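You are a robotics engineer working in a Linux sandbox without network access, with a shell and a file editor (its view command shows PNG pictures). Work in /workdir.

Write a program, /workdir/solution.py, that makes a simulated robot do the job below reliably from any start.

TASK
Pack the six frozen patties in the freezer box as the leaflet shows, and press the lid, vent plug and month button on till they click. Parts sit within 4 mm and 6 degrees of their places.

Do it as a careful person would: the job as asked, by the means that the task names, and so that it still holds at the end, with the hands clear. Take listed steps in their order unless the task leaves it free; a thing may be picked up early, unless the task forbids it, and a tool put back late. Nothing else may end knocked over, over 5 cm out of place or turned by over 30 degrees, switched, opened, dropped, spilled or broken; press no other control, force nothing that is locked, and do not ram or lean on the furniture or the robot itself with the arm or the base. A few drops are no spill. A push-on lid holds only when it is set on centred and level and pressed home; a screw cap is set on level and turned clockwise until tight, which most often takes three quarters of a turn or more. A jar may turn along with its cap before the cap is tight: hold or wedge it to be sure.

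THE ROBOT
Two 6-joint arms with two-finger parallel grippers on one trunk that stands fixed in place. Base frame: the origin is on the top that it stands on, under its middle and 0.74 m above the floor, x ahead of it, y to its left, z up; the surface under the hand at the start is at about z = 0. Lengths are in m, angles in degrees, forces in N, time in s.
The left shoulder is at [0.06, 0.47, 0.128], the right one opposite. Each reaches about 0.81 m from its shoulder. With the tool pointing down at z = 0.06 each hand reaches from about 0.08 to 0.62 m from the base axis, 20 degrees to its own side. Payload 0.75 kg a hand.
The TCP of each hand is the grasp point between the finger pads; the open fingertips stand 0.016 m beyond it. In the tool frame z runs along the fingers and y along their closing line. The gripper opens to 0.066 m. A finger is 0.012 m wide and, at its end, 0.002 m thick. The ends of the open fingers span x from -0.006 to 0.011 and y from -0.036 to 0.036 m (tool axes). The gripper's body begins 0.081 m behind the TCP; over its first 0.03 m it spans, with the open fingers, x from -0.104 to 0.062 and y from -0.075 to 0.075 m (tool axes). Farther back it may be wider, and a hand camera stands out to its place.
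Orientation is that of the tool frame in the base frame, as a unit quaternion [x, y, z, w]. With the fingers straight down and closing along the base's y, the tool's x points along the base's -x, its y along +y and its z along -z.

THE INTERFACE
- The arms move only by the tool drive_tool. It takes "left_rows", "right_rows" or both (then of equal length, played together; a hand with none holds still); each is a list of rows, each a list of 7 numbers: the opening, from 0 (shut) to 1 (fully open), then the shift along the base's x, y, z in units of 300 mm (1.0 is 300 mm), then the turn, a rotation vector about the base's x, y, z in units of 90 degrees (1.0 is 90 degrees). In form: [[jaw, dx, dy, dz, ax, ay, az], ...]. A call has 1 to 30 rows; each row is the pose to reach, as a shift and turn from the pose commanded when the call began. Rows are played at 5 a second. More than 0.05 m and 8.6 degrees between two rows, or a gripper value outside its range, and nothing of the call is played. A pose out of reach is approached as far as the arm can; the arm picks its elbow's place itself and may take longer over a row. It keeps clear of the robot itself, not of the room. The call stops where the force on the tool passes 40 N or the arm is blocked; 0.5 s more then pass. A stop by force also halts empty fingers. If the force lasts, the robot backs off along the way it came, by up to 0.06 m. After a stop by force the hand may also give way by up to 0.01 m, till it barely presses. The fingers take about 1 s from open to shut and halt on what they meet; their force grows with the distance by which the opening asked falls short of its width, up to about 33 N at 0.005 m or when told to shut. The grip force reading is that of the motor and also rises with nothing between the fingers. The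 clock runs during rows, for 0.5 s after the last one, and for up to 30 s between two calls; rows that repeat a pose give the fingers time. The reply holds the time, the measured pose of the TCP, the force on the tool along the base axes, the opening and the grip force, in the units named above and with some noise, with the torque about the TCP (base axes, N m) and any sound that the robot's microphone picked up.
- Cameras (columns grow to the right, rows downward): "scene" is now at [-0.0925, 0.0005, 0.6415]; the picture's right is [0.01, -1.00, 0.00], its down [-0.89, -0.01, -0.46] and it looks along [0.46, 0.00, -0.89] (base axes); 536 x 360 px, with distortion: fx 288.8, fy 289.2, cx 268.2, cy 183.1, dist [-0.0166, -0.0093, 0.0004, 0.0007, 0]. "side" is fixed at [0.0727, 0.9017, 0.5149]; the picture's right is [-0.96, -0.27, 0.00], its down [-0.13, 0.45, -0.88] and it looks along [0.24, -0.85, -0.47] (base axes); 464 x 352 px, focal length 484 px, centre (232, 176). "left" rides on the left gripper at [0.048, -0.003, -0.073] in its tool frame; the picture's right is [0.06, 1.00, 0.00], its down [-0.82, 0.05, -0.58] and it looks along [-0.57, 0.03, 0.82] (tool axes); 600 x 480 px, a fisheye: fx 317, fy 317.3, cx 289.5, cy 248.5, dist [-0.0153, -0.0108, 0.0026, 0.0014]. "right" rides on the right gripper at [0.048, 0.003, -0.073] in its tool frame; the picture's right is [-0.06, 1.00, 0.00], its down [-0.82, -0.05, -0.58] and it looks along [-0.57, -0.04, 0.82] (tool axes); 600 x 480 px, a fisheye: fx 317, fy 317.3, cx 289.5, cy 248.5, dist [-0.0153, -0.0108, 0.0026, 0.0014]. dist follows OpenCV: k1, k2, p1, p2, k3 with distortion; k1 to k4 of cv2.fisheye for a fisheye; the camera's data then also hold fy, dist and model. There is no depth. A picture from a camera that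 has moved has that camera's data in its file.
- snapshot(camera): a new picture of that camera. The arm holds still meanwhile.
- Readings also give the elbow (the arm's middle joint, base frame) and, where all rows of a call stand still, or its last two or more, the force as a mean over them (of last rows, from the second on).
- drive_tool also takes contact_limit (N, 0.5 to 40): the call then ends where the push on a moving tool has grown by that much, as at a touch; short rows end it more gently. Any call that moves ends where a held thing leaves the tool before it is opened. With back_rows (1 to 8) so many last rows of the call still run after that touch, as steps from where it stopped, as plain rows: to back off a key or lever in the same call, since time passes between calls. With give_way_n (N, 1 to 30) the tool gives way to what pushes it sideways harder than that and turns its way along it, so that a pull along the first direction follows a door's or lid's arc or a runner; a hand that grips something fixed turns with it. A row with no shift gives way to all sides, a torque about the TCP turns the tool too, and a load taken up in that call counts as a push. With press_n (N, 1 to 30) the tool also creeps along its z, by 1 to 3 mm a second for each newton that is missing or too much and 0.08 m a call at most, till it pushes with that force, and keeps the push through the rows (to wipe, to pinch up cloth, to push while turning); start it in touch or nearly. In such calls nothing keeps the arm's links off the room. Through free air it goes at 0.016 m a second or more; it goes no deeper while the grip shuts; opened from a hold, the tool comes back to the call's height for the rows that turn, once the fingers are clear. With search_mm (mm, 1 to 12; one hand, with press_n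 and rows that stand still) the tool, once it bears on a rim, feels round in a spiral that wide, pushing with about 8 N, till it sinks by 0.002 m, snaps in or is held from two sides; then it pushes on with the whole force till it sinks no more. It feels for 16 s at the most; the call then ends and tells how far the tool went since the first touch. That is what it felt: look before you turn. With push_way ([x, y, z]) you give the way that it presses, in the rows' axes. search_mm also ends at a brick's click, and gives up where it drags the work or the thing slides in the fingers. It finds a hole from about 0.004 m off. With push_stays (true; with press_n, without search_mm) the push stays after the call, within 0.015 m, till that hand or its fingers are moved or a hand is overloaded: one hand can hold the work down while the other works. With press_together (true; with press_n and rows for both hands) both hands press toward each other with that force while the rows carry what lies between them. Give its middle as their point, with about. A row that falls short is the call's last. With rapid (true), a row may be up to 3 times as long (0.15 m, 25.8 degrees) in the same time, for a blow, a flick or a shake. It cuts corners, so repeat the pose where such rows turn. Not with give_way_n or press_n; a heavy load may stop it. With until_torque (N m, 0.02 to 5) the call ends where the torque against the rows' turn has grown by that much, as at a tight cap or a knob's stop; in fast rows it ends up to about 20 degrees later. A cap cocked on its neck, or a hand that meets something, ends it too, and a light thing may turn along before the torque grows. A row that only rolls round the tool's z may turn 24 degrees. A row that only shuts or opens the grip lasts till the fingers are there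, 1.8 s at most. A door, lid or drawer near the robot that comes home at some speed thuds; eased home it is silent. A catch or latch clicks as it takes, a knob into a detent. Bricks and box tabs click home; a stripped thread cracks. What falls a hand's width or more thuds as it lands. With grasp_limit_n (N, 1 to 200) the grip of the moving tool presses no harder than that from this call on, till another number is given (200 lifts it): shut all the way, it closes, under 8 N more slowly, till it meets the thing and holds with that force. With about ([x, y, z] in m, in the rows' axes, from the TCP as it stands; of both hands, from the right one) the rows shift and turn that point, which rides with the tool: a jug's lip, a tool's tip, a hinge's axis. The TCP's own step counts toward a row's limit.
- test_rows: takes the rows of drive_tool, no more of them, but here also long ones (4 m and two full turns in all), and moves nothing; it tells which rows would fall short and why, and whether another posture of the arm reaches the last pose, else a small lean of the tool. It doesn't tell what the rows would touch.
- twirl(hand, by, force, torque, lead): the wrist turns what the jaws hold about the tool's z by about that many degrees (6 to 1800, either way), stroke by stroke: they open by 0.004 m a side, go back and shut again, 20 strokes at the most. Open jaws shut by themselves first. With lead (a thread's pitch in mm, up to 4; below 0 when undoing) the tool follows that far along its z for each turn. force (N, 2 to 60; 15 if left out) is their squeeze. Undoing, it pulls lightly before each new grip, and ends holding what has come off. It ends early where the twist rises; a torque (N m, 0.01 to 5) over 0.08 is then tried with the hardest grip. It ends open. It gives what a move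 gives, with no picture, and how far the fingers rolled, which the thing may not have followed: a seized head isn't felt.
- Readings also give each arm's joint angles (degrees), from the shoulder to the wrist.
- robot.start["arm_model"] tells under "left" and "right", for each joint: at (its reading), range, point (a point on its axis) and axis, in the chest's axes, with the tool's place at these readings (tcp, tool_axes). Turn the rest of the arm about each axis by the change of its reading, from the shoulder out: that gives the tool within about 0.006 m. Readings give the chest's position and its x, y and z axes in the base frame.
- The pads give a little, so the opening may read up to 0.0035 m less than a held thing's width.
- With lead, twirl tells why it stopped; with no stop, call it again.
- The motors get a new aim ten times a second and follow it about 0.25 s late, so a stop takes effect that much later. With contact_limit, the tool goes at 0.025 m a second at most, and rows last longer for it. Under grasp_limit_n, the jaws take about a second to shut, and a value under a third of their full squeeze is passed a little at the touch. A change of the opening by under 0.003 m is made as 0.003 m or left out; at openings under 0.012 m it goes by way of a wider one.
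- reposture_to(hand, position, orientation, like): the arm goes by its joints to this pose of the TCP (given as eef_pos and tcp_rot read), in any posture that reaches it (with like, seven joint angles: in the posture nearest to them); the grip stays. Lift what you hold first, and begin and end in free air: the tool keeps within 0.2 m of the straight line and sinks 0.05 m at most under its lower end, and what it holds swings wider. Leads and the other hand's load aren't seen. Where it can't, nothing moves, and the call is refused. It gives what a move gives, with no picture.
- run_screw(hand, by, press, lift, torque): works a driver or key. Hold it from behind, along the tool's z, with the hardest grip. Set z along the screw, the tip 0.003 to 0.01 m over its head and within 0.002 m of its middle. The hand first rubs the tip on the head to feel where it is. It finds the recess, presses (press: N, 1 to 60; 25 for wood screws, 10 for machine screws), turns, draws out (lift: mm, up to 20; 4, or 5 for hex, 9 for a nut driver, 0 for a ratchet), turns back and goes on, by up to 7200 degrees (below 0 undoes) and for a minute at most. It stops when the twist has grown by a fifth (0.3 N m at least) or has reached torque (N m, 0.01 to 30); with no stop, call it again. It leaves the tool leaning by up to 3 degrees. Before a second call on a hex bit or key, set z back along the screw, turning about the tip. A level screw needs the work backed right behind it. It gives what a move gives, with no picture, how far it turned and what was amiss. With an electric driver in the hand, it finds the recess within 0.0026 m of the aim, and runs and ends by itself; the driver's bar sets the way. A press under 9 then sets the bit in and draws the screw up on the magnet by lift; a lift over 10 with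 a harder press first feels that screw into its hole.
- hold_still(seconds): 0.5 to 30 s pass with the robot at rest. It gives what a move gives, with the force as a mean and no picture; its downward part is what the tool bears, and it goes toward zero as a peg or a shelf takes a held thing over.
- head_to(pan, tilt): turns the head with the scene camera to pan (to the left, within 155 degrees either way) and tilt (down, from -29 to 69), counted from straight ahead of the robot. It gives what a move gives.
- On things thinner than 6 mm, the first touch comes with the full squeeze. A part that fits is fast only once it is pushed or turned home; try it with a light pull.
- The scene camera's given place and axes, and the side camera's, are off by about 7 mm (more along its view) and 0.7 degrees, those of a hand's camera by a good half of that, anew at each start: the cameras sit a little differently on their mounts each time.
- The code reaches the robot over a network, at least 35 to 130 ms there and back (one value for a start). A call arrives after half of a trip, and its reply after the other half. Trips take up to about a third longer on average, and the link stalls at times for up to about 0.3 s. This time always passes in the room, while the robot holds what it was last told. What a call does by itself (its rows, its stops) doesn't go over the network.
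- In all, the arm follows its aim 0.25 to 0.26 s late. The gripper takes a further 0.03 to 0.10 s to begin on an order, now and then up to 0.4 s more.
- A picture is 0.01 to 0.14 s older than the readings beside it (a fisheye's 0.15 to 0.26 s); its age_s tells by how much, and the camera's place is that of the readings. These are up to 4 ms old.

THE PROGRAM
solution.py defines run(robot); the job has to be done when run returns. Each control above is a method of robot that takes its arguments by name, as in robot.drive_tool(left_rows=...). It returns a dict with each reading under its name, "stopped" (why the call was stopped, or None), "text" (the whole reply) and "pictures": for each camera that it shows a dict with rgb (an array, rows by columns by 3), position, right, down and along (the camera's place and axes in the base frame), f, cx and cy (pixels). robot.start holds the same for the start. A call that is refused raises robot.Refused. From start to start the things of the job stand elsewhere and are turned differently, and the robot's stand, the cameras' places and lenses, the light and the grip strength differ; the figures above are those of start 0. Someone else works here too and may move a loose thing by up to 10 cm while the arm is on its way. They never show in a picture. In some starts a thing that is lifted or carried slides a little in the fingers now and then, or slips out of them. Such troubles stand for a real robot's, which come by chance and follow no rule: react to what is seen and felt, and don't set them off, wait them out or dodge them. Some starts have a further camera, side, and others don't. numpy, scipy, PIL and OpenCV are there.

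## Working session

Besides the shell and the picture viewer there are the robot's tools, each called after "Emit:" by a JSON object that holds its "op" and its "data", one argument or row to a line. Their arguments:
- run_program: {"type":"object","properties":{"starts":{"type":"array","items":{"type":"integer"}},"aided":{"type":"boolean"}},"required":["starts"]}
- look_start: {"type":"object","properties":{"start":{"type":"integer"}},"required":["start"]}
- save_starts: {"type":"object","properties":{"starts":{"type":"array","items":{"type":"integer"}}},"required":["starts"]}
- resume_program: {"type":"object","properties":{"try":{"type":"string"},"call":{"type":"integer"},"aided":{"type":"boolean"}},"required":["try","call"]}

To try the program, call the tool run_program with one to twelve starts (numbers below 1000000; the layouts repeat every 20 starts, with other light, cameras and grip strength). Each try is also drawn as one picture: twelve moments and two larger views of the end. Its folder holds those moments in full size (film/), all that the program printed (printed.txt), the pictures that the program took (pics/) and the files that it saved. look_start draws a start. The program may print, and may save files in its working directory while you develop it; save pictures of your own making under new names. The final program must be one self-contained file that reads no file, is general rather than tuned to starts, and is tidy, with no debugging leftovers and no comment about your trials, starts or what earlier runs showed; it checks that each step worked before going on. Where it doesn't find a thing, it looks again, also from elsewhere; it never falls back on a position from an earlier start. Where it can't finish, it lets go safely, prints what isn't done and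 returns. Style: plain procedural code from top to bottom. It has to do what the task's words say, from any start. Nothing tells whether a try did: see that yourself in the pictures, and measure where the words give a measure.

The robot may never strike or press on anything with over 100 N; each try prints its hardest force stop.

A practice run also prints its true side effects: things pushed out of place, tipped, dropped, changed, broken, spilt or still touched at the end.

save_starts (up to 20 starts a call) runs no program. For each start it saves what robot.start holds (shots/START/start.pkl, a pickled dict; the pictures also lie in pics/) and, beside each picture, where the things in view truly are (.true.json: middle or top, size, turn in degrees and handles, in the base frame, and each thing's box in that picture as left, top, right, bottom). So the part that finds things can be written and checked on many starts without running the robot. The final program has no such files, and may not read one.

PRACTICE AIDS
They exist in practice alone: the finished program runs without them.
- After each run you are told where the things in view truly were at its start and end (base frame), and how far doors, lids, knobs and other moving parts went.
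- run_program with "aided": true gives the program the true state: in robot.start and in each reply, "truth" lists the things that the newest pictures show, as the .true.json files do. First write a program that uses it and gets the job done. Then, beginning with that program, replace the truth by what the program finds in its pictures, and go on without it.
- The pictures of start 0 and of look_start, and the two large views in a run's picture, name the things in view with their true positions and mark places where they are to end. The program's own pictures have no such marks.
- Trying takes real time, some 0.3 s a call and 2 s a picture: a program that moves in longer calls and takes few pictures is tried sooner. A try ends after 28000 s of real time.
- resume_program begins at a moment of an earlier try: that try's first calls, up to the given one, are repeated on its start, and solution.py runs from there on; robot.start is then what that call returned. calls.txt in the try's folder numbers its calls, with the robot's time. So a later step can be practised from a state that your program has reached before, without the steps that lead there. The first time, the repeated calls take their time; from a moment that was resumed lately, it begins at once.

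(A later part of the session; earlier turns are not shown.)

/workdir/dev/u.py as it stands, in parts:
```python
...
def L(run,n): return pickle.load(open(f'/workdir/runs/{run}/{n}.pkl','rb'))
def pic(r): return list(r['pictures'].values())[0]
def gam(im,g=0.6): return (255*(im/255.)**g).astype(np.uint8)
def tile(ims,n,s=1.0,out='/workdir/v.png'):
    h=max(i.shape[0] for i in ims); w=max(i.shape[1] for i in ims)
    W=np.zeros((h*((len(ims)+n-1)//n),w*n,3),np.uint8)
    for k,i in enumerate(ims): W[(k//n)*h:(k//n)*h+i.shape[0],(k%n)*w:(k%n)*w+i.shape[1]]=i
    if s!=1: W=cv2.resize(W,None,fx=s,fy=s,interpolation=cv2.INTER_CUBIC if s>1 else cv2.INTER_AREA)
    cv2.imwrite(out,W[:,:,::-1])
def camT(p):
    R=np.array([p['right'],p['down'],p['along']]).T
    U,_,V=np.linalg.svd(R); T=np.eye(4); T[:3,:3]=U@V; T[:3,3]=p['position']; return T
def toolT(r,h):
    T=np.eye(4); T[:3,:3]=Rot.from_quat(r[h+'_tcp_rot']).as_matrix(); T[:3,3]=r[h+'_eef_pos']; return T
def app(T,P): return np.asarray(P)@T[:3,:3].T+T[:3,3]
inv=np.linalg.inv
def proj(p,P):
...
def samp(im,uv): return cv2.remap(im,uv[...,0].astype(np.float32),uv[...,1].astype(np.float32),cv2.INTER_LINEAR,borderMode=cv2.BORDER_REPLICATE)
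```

View /workdir/v.png

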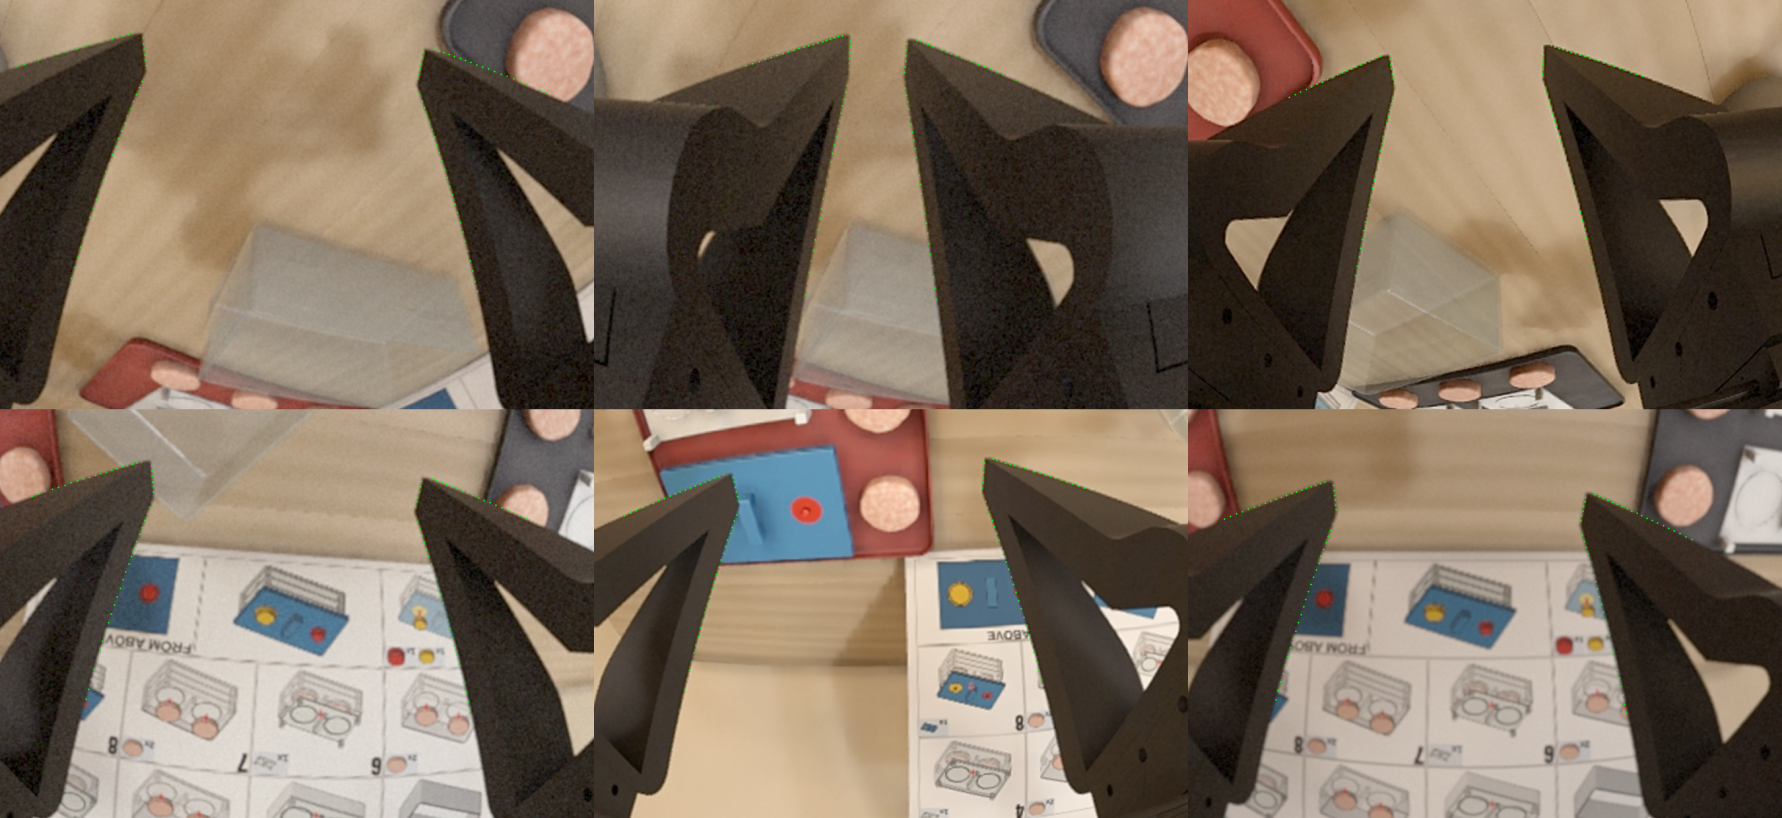

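```bash
cd /workdir; cat > dev/vis0.py <<'EOF'
import sys; sys.path.insert(0,'/workdir/dev')
from u import *
from scipy.spatial import ConvexHull
np.set_printoptions(suppress=True,linewidth=170)
UP=np.array([0,0,1.])
def frame(p=(0,0,0),yaw=0):
    T=np.eye(4); T[:3,:3]=Rot.from_euler('z',yaw,degrees=True).as_matrix(); T[:3,3]=p; return T
def twist(d):
    T=np.eye(4); T[:3,:3]=Rot.from_rotvec(d[3:6]).as_matrix(); T[:3,3]=d[:3]; return T
def untwist(T): return np.r_[T[:3,3],Rot.from_matrix(T[:3,:3]).as_rotvec()]
def hull(P): return np.unique(np.round(ConvexHull(P).equations,7),axis=0)
def block(x0,x1,y0,y1,z0,z1): return hull(np.array([[x,y,z] for x in (x0,x1) for y in (y0,y1) for z in (z0,z1)]))
def hits(H,eye,P,far=0.985):
    a=H[:,:3]@eye+H[:,3]; b=(P-eye)@H[:,:3].T
    t=-a/np.where(abs(b)<1e-12,1e-12,b)
    return np.maximum(np.where(b<0,t,-9).max(1),0)<np.minimum(np.where(b>=0,t,99).min(1),far)
def fingers(w,m=0.0015):
    o=[]
    for s in (1,-1):
        for P in ([[.008,0,.016],[-.0023,0,.016],[.008,.002,.016],[-.0023,.002,.016],[-.0207,.005,-.035],[-.0207,.02,-.035],[.0136,.0163,-.015],[.0136,0,-.015],[.016,0,-.035],[.016,.02,-.035]],
                  [[x,y,z] for x,z in [(.016,-.026),(.027,-.036),(.029,-.046),(.024,-.085),(-.028,-.085),(-.028,-.048),(-.0207,-.035)] for y in (.003,.023)]):
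            H=hull((np.array(P)+[0,w/2,0])*[1,s,1]); H[:,3]-=m; o.append(H)
    o.append(block(-.11,.028,-.09,.09,-.12,-.079))
    return o
def seg(a,b,n1,n2,kind,step=.004,trim=.003):
    a,b=np.array(a,float),np.array(b,float); Ln=np.linalg.norm(b-a); n=max(2,int(round((Ln-2*trim)/step))+1)
    t=np.linspace(trim/Ln,1-trim/Ln,n)[:,None]
    return np.c_[a+(b-a)*t,np.tile(np.r_[n1,n2,kind],(n,1))]
def rect4(cx,cy,hx,hy,z,n1,kind,step=.004,trim=.003):
    o=[]
    for s in (1,-1):
        o.append(seg([cx+s*hx,cy-hy,z],[cx+s*hx,cy+hy,z],n1,[s,0,0],kind,step,trim))
        o.append(seg([cx-hx,cy+s*hy,z],[cx+hx,cy+s*hy,z],n1,[0,s,0],kind,step,trim))
    return np.vstack(o)
def uprights(cx,cy,hx,hy,z0,z1,kind,step=.004,trim=.003):
    return np.vstack([seg([cx+a*hx,cy+b*hy,z0],[cx+a*hx,cy+b*hy,z1],[a,0,0],[0,b,0],kind,step,trim) for a in (1,-1) for b in (1,-1)])
def ring(cx,cy,r,z,n1,kind,n=36):
    a=np.arange(n)*2*np.pi/n; d=np.c_[np.cos(a),np.sin(a),0*a]
    return np.c_[d*r+[cx,cy,z],np.tile(n1,(n,1)),d,np.full(n,kind)]
# kind: rgb weights, shape(0 step,1 valley,2 any), silhouette only, level, sigma
KINDS={0:((0,0,1),0,1,.25,.5),1:((.33,.33,.33),1,0,.04,1.2),2:((-1,0,1),0,1,.3,.5),3:((1,0,-1),0,0,.4,.4),4:((-.6,0,1),0,1,.06,.6),5:((.33,.33,.33),0,0,.1,1.),6:((-.33,-.33,-.33),0,0,.4,.5),7:((-.33,-.33,-.33),1,0,.04,.8)}
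def visible(p,Tco,E,own,hide):
    eye=inv(Tco)[:3,3]; v=eye-E[:,:3]
    f1=(v*E[:,3:6]).sum(1)>0; f2=(v*E[:,6:9]).sum(1)>0
    sil=np.array([KINDS[int(k)][2] for k in E[:,9]])>0
    ok=np.where(sil,f1!=f2,f1)
    for H in own: ok&=~hits(H,eye,E[:,:3])
    Pc=app(Tco,E[:,:3])
    for Tcx,Hs in hide:
        Ti=inv(Tcx); Q=app(Ti,Pc)
        for H in Hs: ok&=~hits(H,Ti[:3,3],Q,1.0)
    uv=proj(p,Pc); h,w=p['rgb'].shape[:2]
    ok&=(uv[:,0]>4)&(uv[:,0]<w-5)&(uv[:,1]>4)&(uv[:,1]<h-5)
    if p.get('model')=='fisheye': ok&=np.hypot(uv[:,0]-p['cx'],uv[:,1]-p['cy'])<315
    return ok
def geom(p,Tco,E):
    P=E[:,:3]; f=lambda X:proj(p,app(Tco,X)); uv=f(P)
    t=f(P+np.cross(E[:,3:6],E[:,6:9])*1e-5)-uv; t/=np.linalg.norm(t,axis=1)[:,None]+1e-12
    n=np.c_[-t[:,1],t[:,0]]
    sil=np.array([KINDS[int(k)][2] for k in E[:,9]])[:,None]
    n*=np.sign(((f(P+(E[:,3:6]*sil+E[:,6:9])*1e-5)-uv)*n).sum(1))[:,None]
    G=np.stack([(f(P+a*1e-5)-uv)*1e5 for a in np.eye(3)],-1)
    J=np.concatenate([G,np.cross(P[:,None,:],G)],-1)
    return uv,n,J
def prep(p):
    if 'b' not in p: p['b']=cv2.GaussianBlur(p['rgb'].astype(np.float32),(0,0),.7)
    return p['b']
def profiles(p,uv,n,kinds,R,ds=.5):
    b=prep(p); s=np.arange(-R-2.5,R+2.51,ds); t=np.c_[-n[:,1],n[:,0]]
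    U=uv[:,None]+s[None,:,None]*n[:,None]
    C=sum(samp(b,U+a*t[:,None]) for a in (-2,-.7,.7,2))/4
    W=np.array([KINDS[int(k)][0] for k in kinds]); sh=np.array([KINDS[int(k)][1] for k in kinds])[:,None]; lev=np.array([KINDS[int(k)][3] for k in kinds])[:,None]
    c=(C*W[:,None]).sum(2); m=C.mean(2)
    k=int(2.5/ds); h=int(1.5/ds); N=len(s); sl=lambda a,o:a[:,k+o:N-k+o]
    norm=np.maximum(sl(m,-k),sl(m,k))+15
    r=np.where(sh==0,sl(c,-h)-sl(c,h),np.minimum(sl(c,-k),sl(c,k))-sl(c,0))
    pk=np.zeros_like(r); i=(r[:,1:-1]>=r[:,:-2])&(r[:,1:-1]>r[:,2:])
    q=np.maximum(r/norm/lev,0); pk[:,1:-1]=i*(q*q/(1+q*q))[:,1:-1]
    off=np.zeros_like(r); off[:,1:-1]=np.clip(.5*(r[:,:-2]-r[:,2:])/np.minimum(r[:,:-2]-2*r[:,1:-1]+r[:,2:],-1e-6),-.5,.5)*ds
    return s[k:N-k]+off,pk
def coarse(p,Tco,E,span,turn,step):
    uv,n,J=geom(p,Tco,E); b=cv2.GaussianBlur(prep(p),(0,0),2.0)
    g=np.arange(-span,span+1e-9,step); D=np.stack(np.meshgrid(g,g,np.radians(turn)),-1).reshape(-1,3)
    U=uv[None]+np.einsum('nij,hj->hni',J[:,:,[0,1,5]],D)
    W=np.array([KINDS[int(k)][0] for k in E[:,9]],np.float32); lev=np.array([KINDS[int(k)][3] for k in E[:,9]])
    a,c=samp(b,U-3*n),samp(b,U+3*n)
    q=np.maximum(((a-c)*W).sum(2)/(np.maximum(a.mean(2),c.mean(2))+15)/lev,0)
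    sc=(q*q/(1+q*q)).mean(1); d=D[sc.argmax()]
    return Tco@twist([d[0],d[1],0,0,0,d[2]])
def fit(p,Tco,E,own,hide,sig,scales=(6,4,2.5,1.5,1,1)):
    T0=Tco.copy(); Wp=np.diag(1/np.array(sig)**2)
    for sc in scales:
        e=E[visible(p,Tco,E,own,hide)]
        if len(e)<6: return Tco,None
        uv,n,J=geom(p,Tco,e); Jn=np.einsum('ni,nij->nj',n,J)
        s,pk=profiles(p,uv,n,e[:,9],int(3*sc+1)); d=np.zeros(6); d0=untwist(inv(T0)@Tco)
        sg=np.array([KINDS[int(k)][4] for k in e[:,9]])
        for _ in range(4):
            w=pk*np.exp(-.5*((s-(Jn@d)[:,None])/sc)**2); W=w.sum(1); y=(w*s).sum(1)/(W+1e-9)
            c=W/(W+.3)/(sg**2+(sc*.4)**2)/4
            A=Jn.T@(Jn*c[:,None])+Wp; d=np.linalg.solve(A,Jn.T@(c*y)-Wp@d0)
        Tco=Tco@twist(d)
    return Tco,dict(e=e,uv=uv+n*y[:,None],n=n,w=W/(W+.3),res=y-Jn@d,cov=inv(A),score=np.minimum(W,1).mean())
def overlay(p,info,Tco,s=2,g=.7):
    im=cv2.resize(gam(p['rgb'],g),None,fx=s,fy=s,interpolation=cv2.INTER_CUBIC)
    if info:
        for u,w in zip(proj(p,app(Tco,info['e'][:,:3])),info['w']): cv2.circle(im,tuple(np.round(u*s+(s-1)/2).astype(int)),1,(0,255,0) if w>.4 else (255,0,255),-1)
    return im
def finger_edges(w):
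    o=[]
    for s in (1,-1):
        m=np.array([1,s,1]); f=lambda P:(np.array(P)+[0,w/2,0])*m
        for a,b,out,st,tr in [([.008,0,.016],[-.0023,0,.016],[0,-1,1],.0013,.0015),([-.0023,0,.016],[-.0207,.0051,-.035],[-1,-1,0],.002,.003),([.008,.0008,.016],[.0136,.0163,-.015],[0,1,1],.0016,.002)]:
            t=f(b)-f(a); out=np.array(out)*m; t/=np.linalg.norm(t); out=out-t*(out@t); out/=np.linalg.norm(out); n1=np.cross(t,out)
            n1*=np.sign(n1@(np.array([.048,0,-.073])-f(a)))
            o.append(seg(f(a),f(b),n1,out,6,st,tr))
    return np.vstack(o)
def mount(p,Tct,w):
    E=finger_edges(w); uv,n,J=geom(p,Tct,E)
    G=np.stack(np.meshgrid(np.arange(-.014,.0141,.001),np.arange(-.012,.0121,.001),np.arange(-.02,.0201,.002)),-1).reshape(-1,1,3)
    U=proj(p,app(Tct,E[None,::3,:3]+G)); b=np.log(cv2.GaussianBlur(prep(p).mean(2),(0,0),2)+10); n=n[::3]
    sc=np.clip(samp(b,U+4*n)-samp(b,U-4*n),0,1).mean(1)
    return fit(p,Tct@frame(G[sc.argmax(),0]),E,[],[],[.01]*3+[.001]*3,(3,2,1.5,1,1))
RACK=dict(hx=.0815,hy=.0505,t=.003,post=.008,H=.022,rx=.043,rr=.031,rz=.005,fx=.004,fy=.027,fz=.020)
def rack_model(q=RACK):
    E=[rect4(0,0,q['hx'],q['hy'],q['t'],UP,0,trim=.01),rect4(0,0,q['hx'],q['hy'],0,-UP,0,trim=.01),rect4(0,0,q['fx'],q['fy'],q['fz'],UP,5,trim=.002)]
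    own=[block(-q['fx'],q['fx'],-q['fy'],q['fy'],0,q['fz'])]
    h=q['post']/2
    for a in (1,-1):
        E.append(ring(a*q['rx'],0,q['rr'],q['rz'],UP,1))
        for b in (1,-1):
            cx,cy=a*(q['hx']-h),b*(q['hy']-h)
            E+=[rect4(cx,cy,h,h,q['H'],UP,0,trim=.002),uprights(cx,cy,h,h,.004,q['H'],0)]
            own.append(block(cx-h,cx+h,cy-h,cy+h,0,q['H']))
    return np.vstack(E),own
LID=dict(hx=.09,hy=.059,t=.011,xr=-.055,rr=.016,xy=.052,ry=.022)
def lid_model(q=LID):
    return np.vstack([rect4(0,0,q['hx'],q['hy'],q['t'],UP,2),rect4(0,0,q['hx'],q['hy'],0,-UP,2),ring(q['xr'],0,q['rr'],q['t'],UP,3,24),ring(q['xy'],0,q['ry'],q['t'],UP,3,24)]),[block(-.007,.007,-.025,.025,0,.029)]
BOX=dict(hx=.086,hy=.055,H=.073,fx=.083,fy=.052,fz=.003)
def box_model(q=BOX):
    return np.vstack([rect4(0,0,q['hx'],q['hy'],q['H'],UP,4,trim=.006),rect4(0,0,q['hx'],q['hy'],0,-UP,4,trim=.006),uprights(0,0,q['hx']-.001,q['hy']-.001,0,q['H'],4),rect4(0,0,q['fx'],q['fy'],q['fz'],UP,7,trim=.006)]),[]
EOF
cat > dev/cal1.py <<'EOF'
from vis0 import *
out={}
for R in ['004_start0','004_start20']:
  for h in ['right','left']:
    r=L(R,f'fing_{h}_10'); p=pic(r); Tn=inv(camT(p))@toolT(r['last'],h)
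    Tct,i=mount(p,Tn,r['last'][h+'_opening']); print(R,h,np.round(inv(Tct)[:3,3]*1e3-inv(Tn)[:3,3]*1e3,2),i['score'])
    ims=[]
    for k in range(20):
        r=L(R,f'cal_{h}_{k}'); p=pic(r); Twt=toolT(r['last'],h)
        Twt[:3,:3]=(camT(p)@Tn)[:3,:3]
        Tcw=Tct@inv(Twt); hide=[(Tct,fingers(.066))]
        best=None
        name='freezer box' if k>=14 else 'freezer box lid' if (k>=8 and h=='right') else 'patty rack'
        t=min([t for t in r['truth'] if t['name']==name],key=lambda t:np.linalg.norm(np.array(t['centre'])[:2]-Twt[:2,3]))
        Two=frame([*t['centre'][:2],t['foot_top_z'][0]],t['yaw'])
        E,own={'freezer box':box_model,'freezer box lid':lid_model,'patty rack':rack_model}[name]()
        T=Tcw@Two; e=E[visible(p,T,E,own,hide)]; e=e[np.isin(e[:,9],[0,2,3,4])]
        T=coarse(p,T,e,.03,[-6,-3,0,3,6],.002)
        T,i=fit(p,T,E,own,hide,[.01]*3+[.08]*3,(8,6,4,2.5,1.5,1,1))
        Ttrue=Two@inv(T)@Tct
        print(k,name,'%.2f'%i['score'],'dp',np.round((Ttrue[:3,3]-Twt[:3,3])*1e3,1),'dr',np.round(Rot.from_matrix(Ttrue[:3,:3]@Twt[:3,:3].T).as_rotvec(degrees=True),2))
        out[R,h,k]=dict(name=name,T=T,Two=Two,Tct=Tct,Twt=Twt,info=i,p=p,J=r['last'][h+'_joint angles'],last=r['last'])
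        ims.append(overlay(p,i,T))
    if R=='004_start0' and h=='right': tile([ims[k][:700,100:1100] for k in (0,2,8,13,14,17)],2,.9)
pickle.dump(out,open('cal1.pkl','wb'))
EOF
cd dev; time python3 cal1.py
```

```text
004_start0 right [  2.41   0.86 -11.5 ] 0.6763543796893727
0 patty rack 0.55 dp [ 0.2 -4.1 -0.7] dr [-1.72  0.    3.43]
1 patty rack 0.64 dp [ 1.2 -5.4  0.3] dr [-0.77  0.68  2.98]
2 patty rack 0.59 dp [ 1.4 -5.8 -0.5] dr [-0.84  1.53  2.96]
3 patty rack 0.62 dp [ 0.7 -3.1 -0.5] dr [-2.28  0.38  3.39]
4 patty rack 0.60 dp [-0.2 -4.2  0.1] dr [-1.02 -0.02  3.4 ]
5 patty rack 0.55 dp [ 0.6 -4.6 -1.2] dr [-0.67  1.46  3.33]
6 patty rack 0.60 dp [-0.2 -2.5 -0.6] dr [-2.52  0.21  3.51]
7 patty rack 0.64 dp [ 0.2 -4.4  0.6] dr [-1.09 -0.06  3.18]
8 freezer box lid 0.58 dp [-4.1  4.  -2.5] dr [-4.17 -2.17  2.7 ]
9 freezer box lid 0.67 dp [ 0.7 -3.7  2. ] dr [-0.64  0.88  2.91]
10 freezer box lid 0.64 dp [ 1.7 -3.1  1.4] dr [-1.28  1.67  2.77]
11 freezer box lid 0.68 dp [-0.3 -2.5  0.5] dr [-1.84 -0.02  3.16]
12 freezer box lid 0.68 dp [-5.8 -0.  -4.3] dr [-2.01 -2.92  2.98]
13 freezer box lid 0.69 dp [-0.8 -1.4 -0.9] dr [-2.26  0.36  3.44]
14 freezer box 0.52 dp [-5.  -4.1 -6.6] dr [-3.86 -0.33  2.11]
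15 freezer box 0.42 dp [  3.1 -12.4  -3.9] dr [ 3.5  -1.1   1.99]
16 freezer box 0.39 dp [ 6.8 -7.5  1. ] dr [-0.49  1.11  2.52]
17 freezer box 0.52 dp [ 4.7 -3.9  3. ] dr [-3.01 -0.07  1.76]
18 freezer box 0.54 dp [ 0.4 -5.9  2.6] dr [-2.79  0.15  1.64]
19 freezer box 0.58 dp [ 4.6 -3.7  1.8] dr [-2.26 -1.    1.87]
004_start0 left [-6.66  1.2   0.9 ] 0.6063968900111735
0 patty rack 0.59 dp [-0.7 -0.1  1.1] dr [0.18 0.82 2.21]
1 patty rack 0.61 dp [-0.4  0.9  0.5] dr [0.02 0.77 2.3 ]
2 patty rack 0.61 dp [-0.5  1.7 -0. ] dr [-0.28  0.71  2.46]
3 patty rack 0.56 dp [-0.7 -0.7  0.1] dr [0.47 0.98 2.32]
4 patty rack 0.58 dp [-0.7  0.4 -0.1] dr [-0.04  0.9   2.45]
5 patty rack 0.61 dp [0.  1.2 0.2] dr [-0.57  1.08  2.32]
6 patty rack 0.59 dp [ 0.2 -1.   0.8] dr [0.   1.64 2.17]
7 patty rack 0.56 dp [-0.8  0.1  1.4] dr [0.15 0.71 2.29]
8 patty rack 0.57 dp [-0.6  0.4  1.1] dr [-0.06  0.8   2.06]
9 patty rack 0.57 dp [-0.4  0.9  0.5] dr [-0.35  0.8   2.3 ]
10 patty rack 0.60 dp [-0.3  1.2  0.1] dr [-0.7   0.78  2.32]
11 patty rack 0.58 dp [-0.4 -0.6  1. ] dr [0.32 1.   2.05]
12 patty rack 0.53 dp [-0.3  0.6  0.3] dr [-0.19  0.98  2.26]
13 patty rack 0.53 dp [-0.5 -0.8  0.4] dr [0.1  0.9  2.12]
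14 freezer box 0.50 dp [0.6 3.9 1.8] dr [0.33 0.86 1.41]
15 freezer box 0.56 dp [1.5 5.3 1.9] dr [0.65 0.75 1.11]
16 freezer box 0.49 dp [ 2.7  0.3 -0.2] dr [1.54 1.33 1.72]
17 freezer box 0.59 dp [1.1 6.  0.9] dr [-0.55  0.65  1.4 ]
18 freezer box 0.60 dp [2.1 4.  1.4] dr [0.74 1.31 1.6 ]
19 freezer box 0.49 dp [1.  3.2 1.1] dr [0.76 0.88 1.62]
004_start20 right [-1.83  3.11 -4.37] 0.653532161937753
0 patty rack 0.57 dp [ 0.6 -3.7 -0.9] dr [-2.33  1.09  3.62]
1 patty rack 0.59 dp [ 1.  -5.4  0.3] dr [-1.84  0.97  3.25]
2 patty rack 0.59 dp [ 1.5 -5.5 -0.2] dr [-1.92  1.06  3.21]
3 patty rack 0.58 dp [-0.  -3.4 -0.5] dr [-1.78  0.92  3.68]
4 patty rack 0.53 dp [ 0.  -3.9  0.4] dr [-1.62  1.33  3.63]
5 patty rack 0.55 dp [ 0.2 -4.5 -0.9] dr [-1.79  0.94  3.58]
6 patty rack 0.60 dp [-0.1 -2.1 -1.1] dr [-1.69  0.87  3.63]
7 patty rack 0.56 dp [ 0.3 -4.4  0.4] dr [-1.46  1.1   3.48]
8 freezer box lid 0.69 dp [-0.2 -3.1 -0.2] dr [-2.08  1.11  3.17]
9 freezer box lid 0.67 dp [ 1.1 -3.9  2. ] dr [-1.55  1.39  3.12]
10 freezer box lid 0.65 dp [ 1.9 -4.   1.7] dr [-2.17  1.33  2.94]
11 freezer box lid 0.68 dp [-0.  -2.7  0.9] dr [-1.71  1.2   3.16]
12 freezer box lid 0.71 dp [-0.3 -3.1 -0.4] dr [-2.01  1.06  3.26]
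13 freezer box lid 0.70 dp [-0.4 -1.5 -0.7] dr [-1.4   1.01  3.66]
14 freezer box 0.50 dp [-2.5 -5.6 -5.3] dr [-4.09  0.33  1.93]
15 freezer box 0.38 dp [  3.4 -14.4  -5.2] dr [ 3.61 -0.28  1.94]
16 freezer box 0.36 dp [ 3.6 -6.8  2.2] dr [-1.96 -1.43  2.16]
17 freezer box 0.49 dp [ 5.  -4.1  3.1] dr [-3.61 -0.94  1.97]
18 freezer box 0.49 dp [ 1.2 -6.6  1. ] dr [-3.98 -0.19  1.87]
19 freezer box 0.55 dp [ 4.5 -4.1  1.7] dr [-2.76 -0.19  1.93]
004_start20 left [ 0.68 -2.82  2.6 ] 0.6025980730674139
0 patty rack 0.60 dp [-0.7  0.1  0.8] dr [-0.16  0.92  2.51]
1 patty rack 0.61 dp [-0.9  1.   0.8] dr [-0.07  0.89  2.58]
2 patty rack 0.62 dp [-0.5  1.9 -0.1] dr [-0.11  0.85  2.73]
3 patty rack 0.58 dp [-0.4 -0.9 -0.3] dr [0.07 0.93 2.51]
4 patty rack 0.61 dp [-1.1  0.2 -0.2] dr [-0.38  1.18  2.63]
5 patty rack 0.65 dp [-0.3  1.1  0.1] dr [-0.4   1.19  2.55]
6 patty rack 0.60 dp [ 0.3 -1.1  0.6] dr [-0.35  1.34  2.45]
7 patty rack 0.58 dp [-1.1 -0.2  1.2] dr [0.05 0.78 2.51]
8 patty rack 0.58 dp [-0.6  0.3  1.2] dr [-0.39  1.03  2.32]
9 patty rack 0.60 dp [-0.6  0.7  0.2] dr [-0.41  1.05  2.55]
10 patty rack 0.62 dp [-0.1  1.4 -0.2] dr [-0.55  1.01  2.57]
11 patty rack 0.58 dp [-0.1 -0.6  1.2] dr [-0.23  1.02  2.11]
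12 patty rack 0.55 dp [-0.8  0.3  0.1] dr [-0.45  1.06  2.49]
13 patty rack 0.55 dp [-0.1 -0.8  0.1] dr [-0.31  0.81  2.39]
14 freezer box 0.50 dp [0.8 3.6 1.8] dr [0.11 1.21 1.65]
15 freezer box 0.56 dp [2.5 4.8 2.1] dr [0.66 1.15 1.53]
16 freezer box 0.59 dp [1.8 4.  1.7] dr [0.88 1.48 1.81]
17 freezer box 0.60 dp [1.4 5.6 0.9] dr [0.01 0.91 1.58]
18 freezer box 0.51 dp [2.3 4.6 0.9] dr [0.47 1.68 1.59]
19 freezer box 0.45 dp [0.9 2.9 1.1] dr [0.47 1.05 1.75]
real	0m8.768s
user	0m7.502s
sys	0m1.711s
```

View /workdir/v.png

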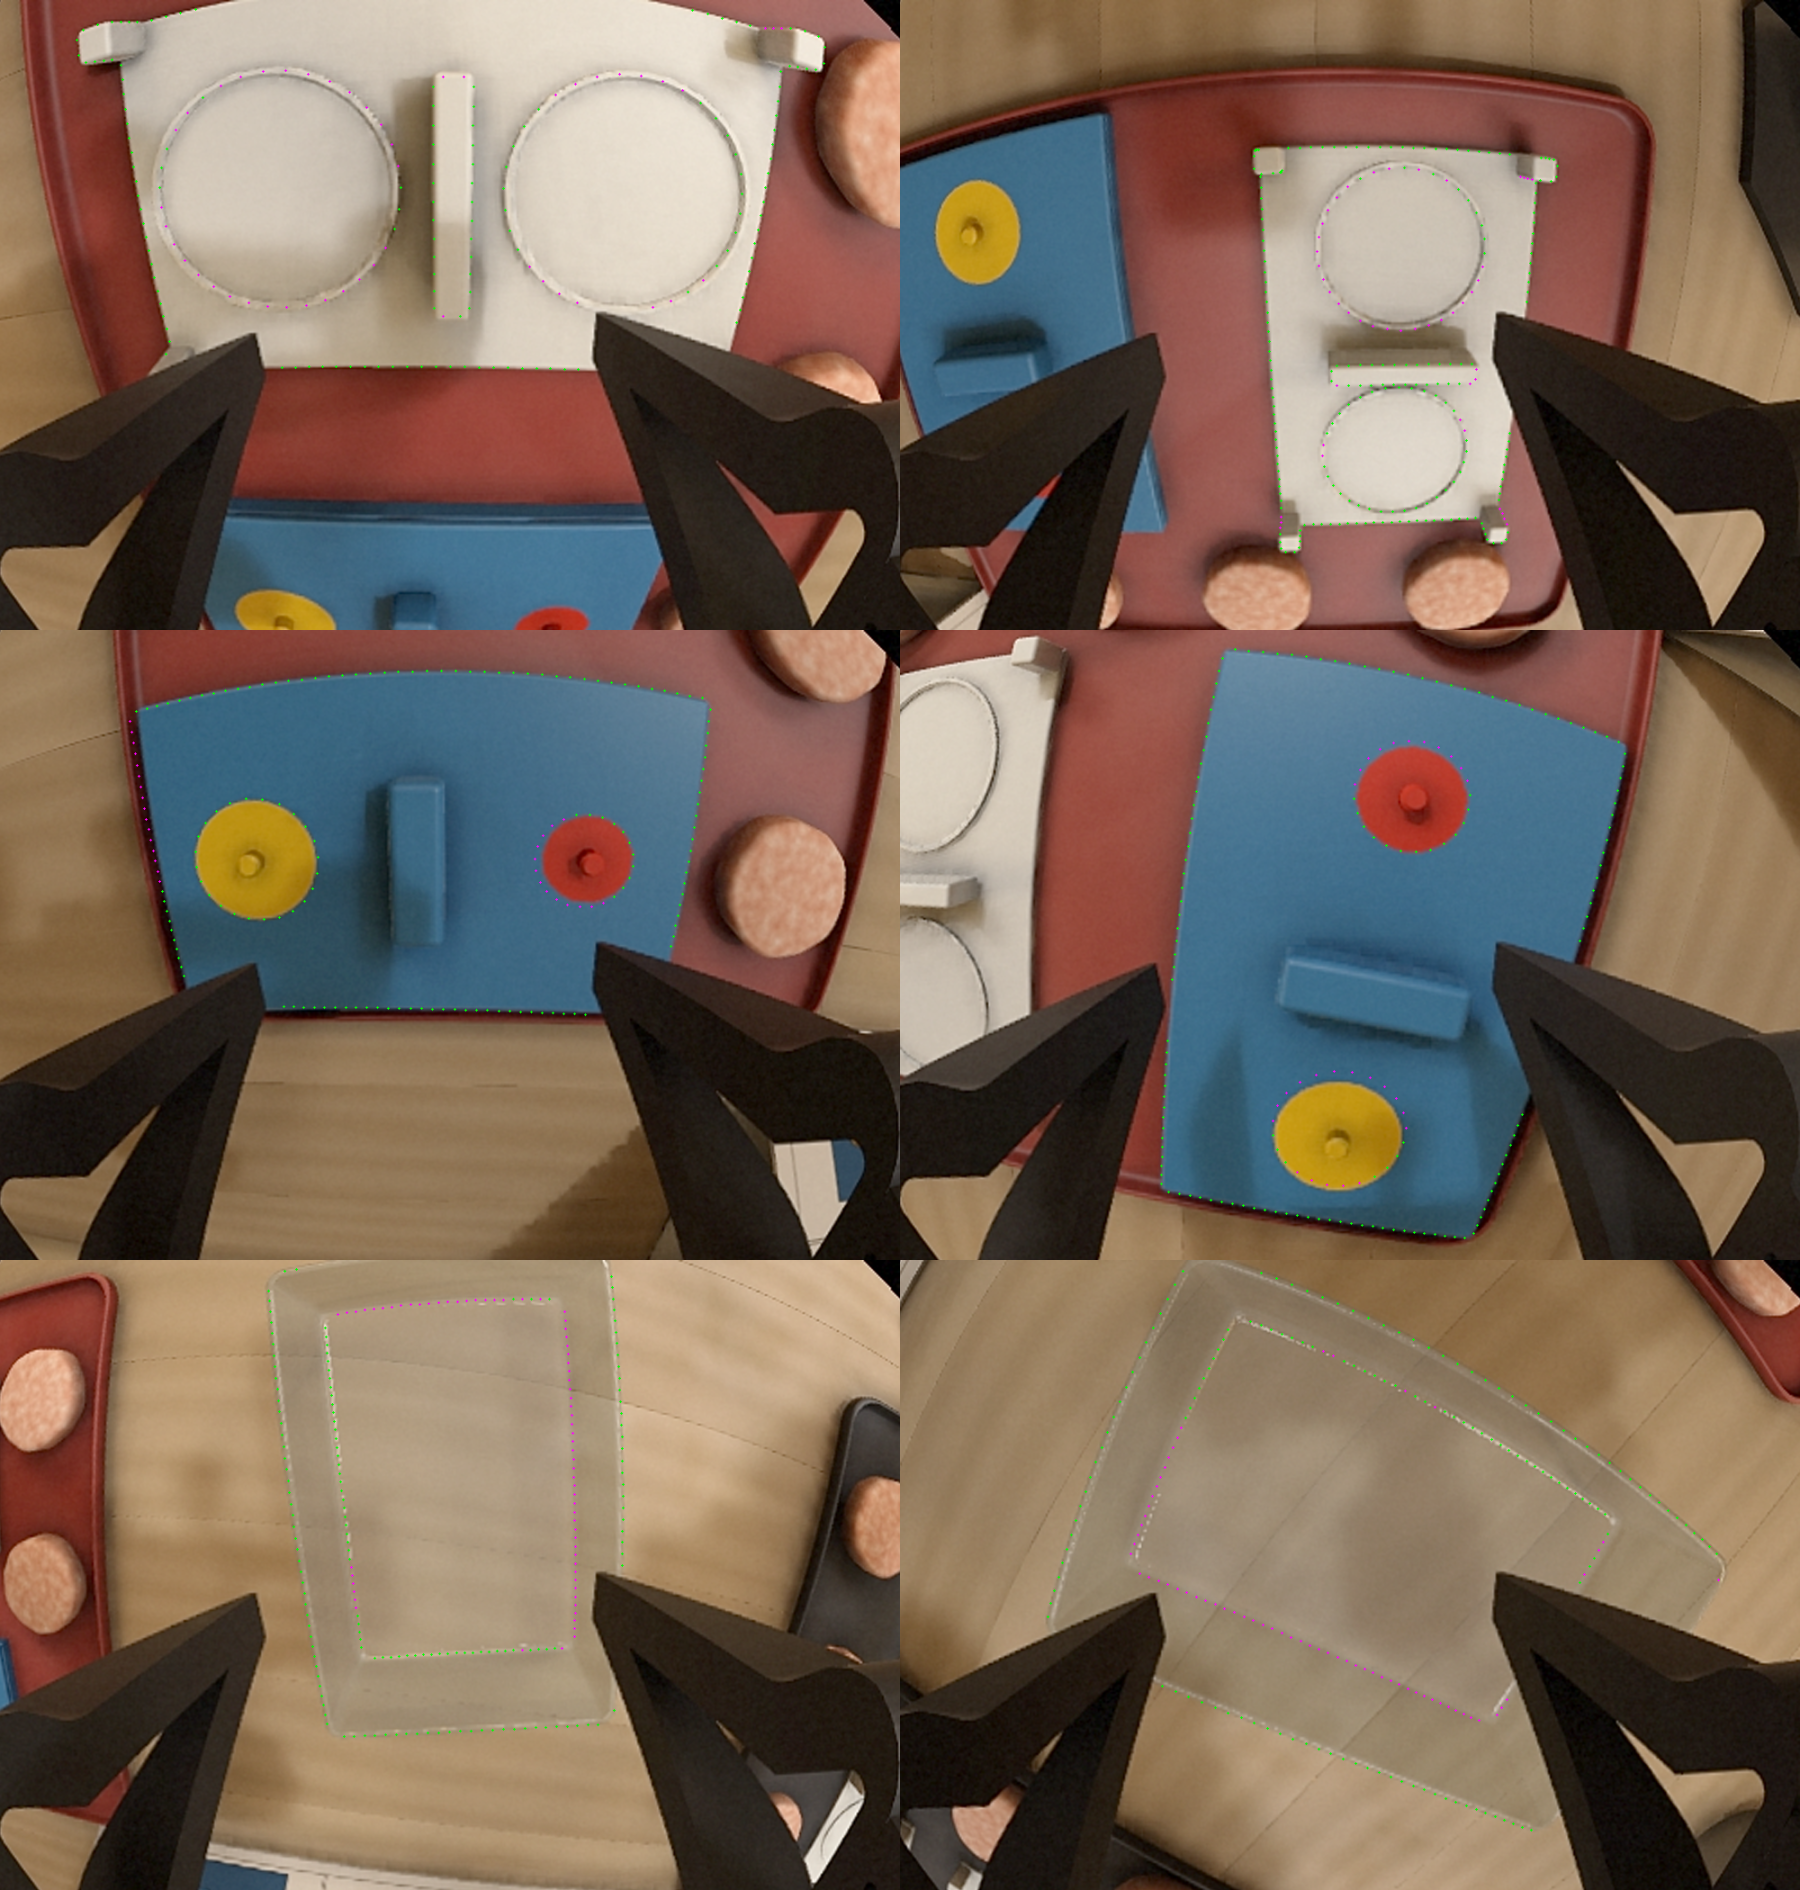

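```bash
cd /workdir/dev; cat > dims.py <<'EOF'
from vis0 import *
import vis0
D=pickle.load(open('cal1.pkl','rb'))
def refine(name,model,q,free,its=(3,2,1.5,1,1)):
    q=dict(q); items=[v for v in D.values() if v['name']==name]
    for sc in its:
        E,own=model(q); dE=[(model(dict(q,**{k:q[k]+1e-7}))[0]-E)[:,:3]*1e7 for k in free]
        A=np.eye(len(free))*1e4; b=np.zeros(len(free))
        for v in items:
            p=v['p']; hide=[(v['Tct'],fingers(.066))]
            v['T'],i=fit(p,v['T'],E,own,hide,[.01]*3+[.08]*3,(sc,sc)); v['info']=i
            ok=visible(p,v['T'],E,own,hide); e=E[ok]
            uv,n,J=geom(p,v['T'],e); Jn=np.einsum('ni,nij->nj',n,J)
            s,pk=profiles(p,uv,n,e[:,9],int(3*sc+1)); w=pk*np.exp(-.5*(s/sc)**2); W=w.sum(1); y=(w*s).sum(1)/(W+1e-9)
            c=W/(W+.3)/np.array([KINDS[int(k)][4] for k in e[:,9]])**2
            Jq=np.stack([(Jn[:,:3]*d[ok]).sum(1) for d in dE],1)
            H=Jn.T@(Jn*c[:,None])+np.eye(6); X=Jn.T@(Jq*c[:,None])
            A+=Jq.T@(Jq*c[:,None])-X.T@inv(H)@X; b+=Jq.T@(c*y)-X.T@inv(H)@(Jn.T@(c*y))
        d=np.linalg.solve(A,b)
        for k,x in zip(free,d): q[k]+=x
        print(name,{k:round(q[k]*1e3,2) for k in free},np.mean([v['info']['score'] for v in items]).round(3))
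    return q
r=refine('patty rack',rack_model,RACK,['hy','t','post','H','rx','rr','rz','fx','fy','fz'])
l=refine('freezer box lid',lid_model,dict(LID,xr=-.055,xy=.054,ry=.021,rr=.015),['hy','t','xr','rr','xy','ry'],(4,3,2,1.5,1,1))
b=refine('freezer box',box_model,dict(BOX,fx=.081,fy=.05),['hy','fx','fy','fz'],(4,3,2,1.5,1,1))
pickle.dump(D,open('cal2.pkl','wb'))
for k,v in D.items():
    if v['name']!='patty rack' and k[0]=='004_start0':
        Tt=v['Two']@inv(v['T'])@v['Tct']; Twt=v['Twt']
        print(k[1:],'%.2f'%v['info']['score'],'dp',np.round((Tt[:3,3]-Twt[:3,3])*1e3,1),'dr',np.round(Rot.from_matrix(Tt[:3,:3]@Twt[:3,:3].T).as_rotvec(degrees=True),2))
EOF
python3 dims.py
```

```text
Traceback (most recent call last):
  File "/workdir/dev/dims.py", line 23, in <module>
    r=refine('patty rack',rack_model,RACK,['hy','t','post','H','rx','rr','rz','fx','fy','fz'])
  File "/workdir/dev/dims.py", line 7, in refine
    E,own=model(q); dE=[(model(dict(q,**{k:q[k]+1e-7}))[0]-E)[:,:3]*1e7 for k in free]
                         ~~~~~~~~~~~~~~~~~~~~~~~~~~~~~~~~~^~
ValueError: operands could not be broadcast together with shapes (432,10) (430,10) 
```

```bash
cd /workdir/dev; sed -i 's/n=max(2,int(round((Ln-2\*trim)\/step))+1)/n=max(2,int((Ln-2*trim)\/step+0.4137)+1)/' vis0.py; python3 dims.py
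```

```text
patty rack {'hy': np.float64(50.42), 't': np.float64(4.53), 'post': np.float64(8.15), 'H': np.float64(22.39), 'rx': np.float64(43.18), 'rr': np.float64(30.74), 'rz': np.float64(5.06), 'fx': np.float64(3.86), 'fy': np.float64(27.52), 'fz': np.float64(21.82)} 0.741
patty rack {'hy': np.float64(50.47), 't': np.float64(4.42), 'post': np.float64(8.3), 'H': np.float64(22.43), 'rx': np.float64(43.17), 'rr': np.float64(30.59), 'rz': np.float64(4.58), 'fx': np.float64(3.71), 'fy': np.float64(27.49), 'fz': np.float64(22.43)} 0.701
patty rack {'hy': np.float64(50.49), 't': np.float64(4.32), 'post': np.float64(8.35), 'H': np.float64(22.37), 'rx': np.float64(43.27), 'rr': np.float64(30.53), 'rz': np.float64(4.14), 'fx': np.float64(3.67), 'fy': np.float64(27.49), 'fz': np.float64(22.48)} 0.676
patty rack {'hy': np.float64(50.48), 't': np.float64(4.45), 'post': np.float64(8.37), 'H': np.float64(22.5), 'rx': np.float64(43.42), 'rr': np.float64(30.5), 'rz': np.float64(4.02), 'fx': np.float64(3.66), 'fy': np.float64(27.49), 'fz': np.float64(22.6)} 0.637
patty rack {'hy': np.float64(50.48), 't': np.float64(4.4), 'post': np.float64(8.37), 'H': np.float64(22.44), 'rx': np.float64(43.59), 'rr': np.float64(30.44), 'rz': np.float64(3.81), 'fx': np.float64(3.66), 'fy': np.float64(27.49), 'fz': np.float64(22.56)} 0.639
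freezer box lid {'hy': np.float64(59.03), 't': np.float64(9.88), 'xr': np.float64(-54.45), 'rr': np.float64(15.03), 'xy': np.float64(54.11), 'ry': np.float64(21.01)} 0.901
freezer box lid {'hy': np.float64(59.03), 't': np.float64(17.65), 'xr': np.float64(-54.38), 'rr': np.float64(15.06), 'xy': np.float64(54.42), 'ry': np.float64(21.07)} 0.89
freezer box lid {'hy': np.float64(59.17), 't': np.float64(15.48), 'xr': np.float64(-54.31), 'rr': np.float64(15.09), 'xy': np.float64(54.48), 'ry': np.float64(21.03)} 0.813
freezer box lid {'hy': np.float64(58.96), 't': np.float64(29.11), 'xr': np.float64(-54.34), 'rr': np.float64(15.08), 'xy': np.float64(54.66), 'ry': np.float64(21.13)} 0.858
freezer box lid {'hy': np.float64(58.5), 't': np.float64(13.47), 'xr': np.float64(-54.29), 'rr': np.float64(14.93), 'xy': np.float64(53.37), 'ry': np.float64(20.73)} 0.323
freezer box lid {'hy': np.float64(58.95), 't': np.float64(22.68), 'xr': np.float64(-54.34), 'rr': np.float64(15.07), 'xy': np.float64(54.57), 'ry': np.float64(21.11)} 0.625
freezer box {'hy': np.float64(54.74), 'fx': np.float64(82.42), 'fy': np.float64(50.74), 'fz': np.float64(1.84)} 0.635
freezer box {'hy': np.float64(54.79), 'fx': np.float64(82.49), 'fy': np.float64(50.86), 'fz': np.float64(1.93)} 0.618
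freezer box {'hy': np.float64(54.78), 'fx': np.float64(82.42), 'fy': np.float64(50.79), 'fz': np.float64(2.13)} 0.582
freezer box {'hy': np.float64(54.78), 'fx': np.float64(82.31), 'fy': np.float64(50.63), 'fz': np.float64(2.46)} 0.548
freezer box {'hy': np.float64(54.76), 'fx': np.float64(81.67), 'fy': np.float64(50.02), 'fz': np.float64(4.23)} 0.506
freezer box {'hy': np.float64(54.76), 'fx': np.float64(81.19), 'fy': np.float64(49.53), 'fz': np.float64(5.47)} 0.518
('right', 8) 0.67 dp [-1.  -2.5 -0.1] dr [-1.47 -0.79  2.98]
('right', 9) 0.68 dp [ 0.7 -3.2  3.6] dr [-0.86  0.82  3.  ]
('right', 10) 0.72 dp [ 1.2 -3.1  3.1] dr [-1.24  1.43  2.77]
('right', 11) 0.55 dp [ 1.2 -0.7  1.9] dr [-2.6   0.89  3.17]
('right', 12) 0.49 dp [ 1.8  1.2 -0.4] dr [-3.53  1.02  2.84]
('right', 13) 0.80 dp [-0.8 -0.1  0.4] dr [-2.89  0.3   3.43]
('right', 14) 0.57 dp [-3.6 -6.7 -7.5] dr [-2.46  0.2   2.17]
('right', 15) 0.38 dp [  2.9 -11.6  -3.5] dr [ 2.86 -1.16  1.76]
('right', 16) 0.42 dp [ 5.6 -6.7  1.3] dr [-1.04  0.43  2.36]
('right', 17) 0.57 dp [ 5.9 -5.4  1.9] dr [-1.55  0.61  1.79]
('right', 18) 0.59 dp [ 2.1 -7.6  1.2] dr [-1.42  0.89  1.66]
('right', 19) 0.61 dp [ 5.8 -5.8  1.7] dr [-1.   -0.45  1.96]
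('left', 14) 0.53 dp [3.  1.6 1.5] dr [1.59 1.75 1.55]
('left', 15) 0.57 dp [2.1 3.7 2.2] dr [1.83 1.1  1.08]
('left', 16) 0.43 dp [2.7 0.2 0.3] dr [2.15 1.55 1.64]
('left', 17) 0.63 dp [2.3 3.6 0.6] dr [0.64 1.2  1.35]
('left', 18) 0.50 dp [2.1 3.9 1. ] dr [0.82 1.35 1.57]
('left', 19) 0.47 dp [2.  2.3 0.6] dr [1.45 1.19 1.68]
```

```bash
cd /workdir/dev; cat > bx.py <<'EOF'
from vis0 import *
D=pickle.load(open('cal2.pkl','rb'))
ims=[]
for key in [('004_start0','right',15),('004_start0','right',14),('004_start0','left',16),('004_start20','right',16)]:
    v=D[key]; p=v['p']; b=prep(p)
    ims.append(overlay(p,v['info'],v['T'],1,.8)[:360])
    c=(b[...,2]+10)/(b[...,0]+10); ims.append(np.repeat(np.clip((c-.4)*500,0,255).astype(np.uint8)[...,None],3,2)[:360])
    c=(b[...,1]+10)/(b[...,0]+10); ims.append(np.repeat(np.clip((c-.7)*900,0,255).astype(np.uint8)[...,None],3,2)[:360])
tile(ims,3,1)
EOF
python3 bx.py
```

```text
(no output)
```

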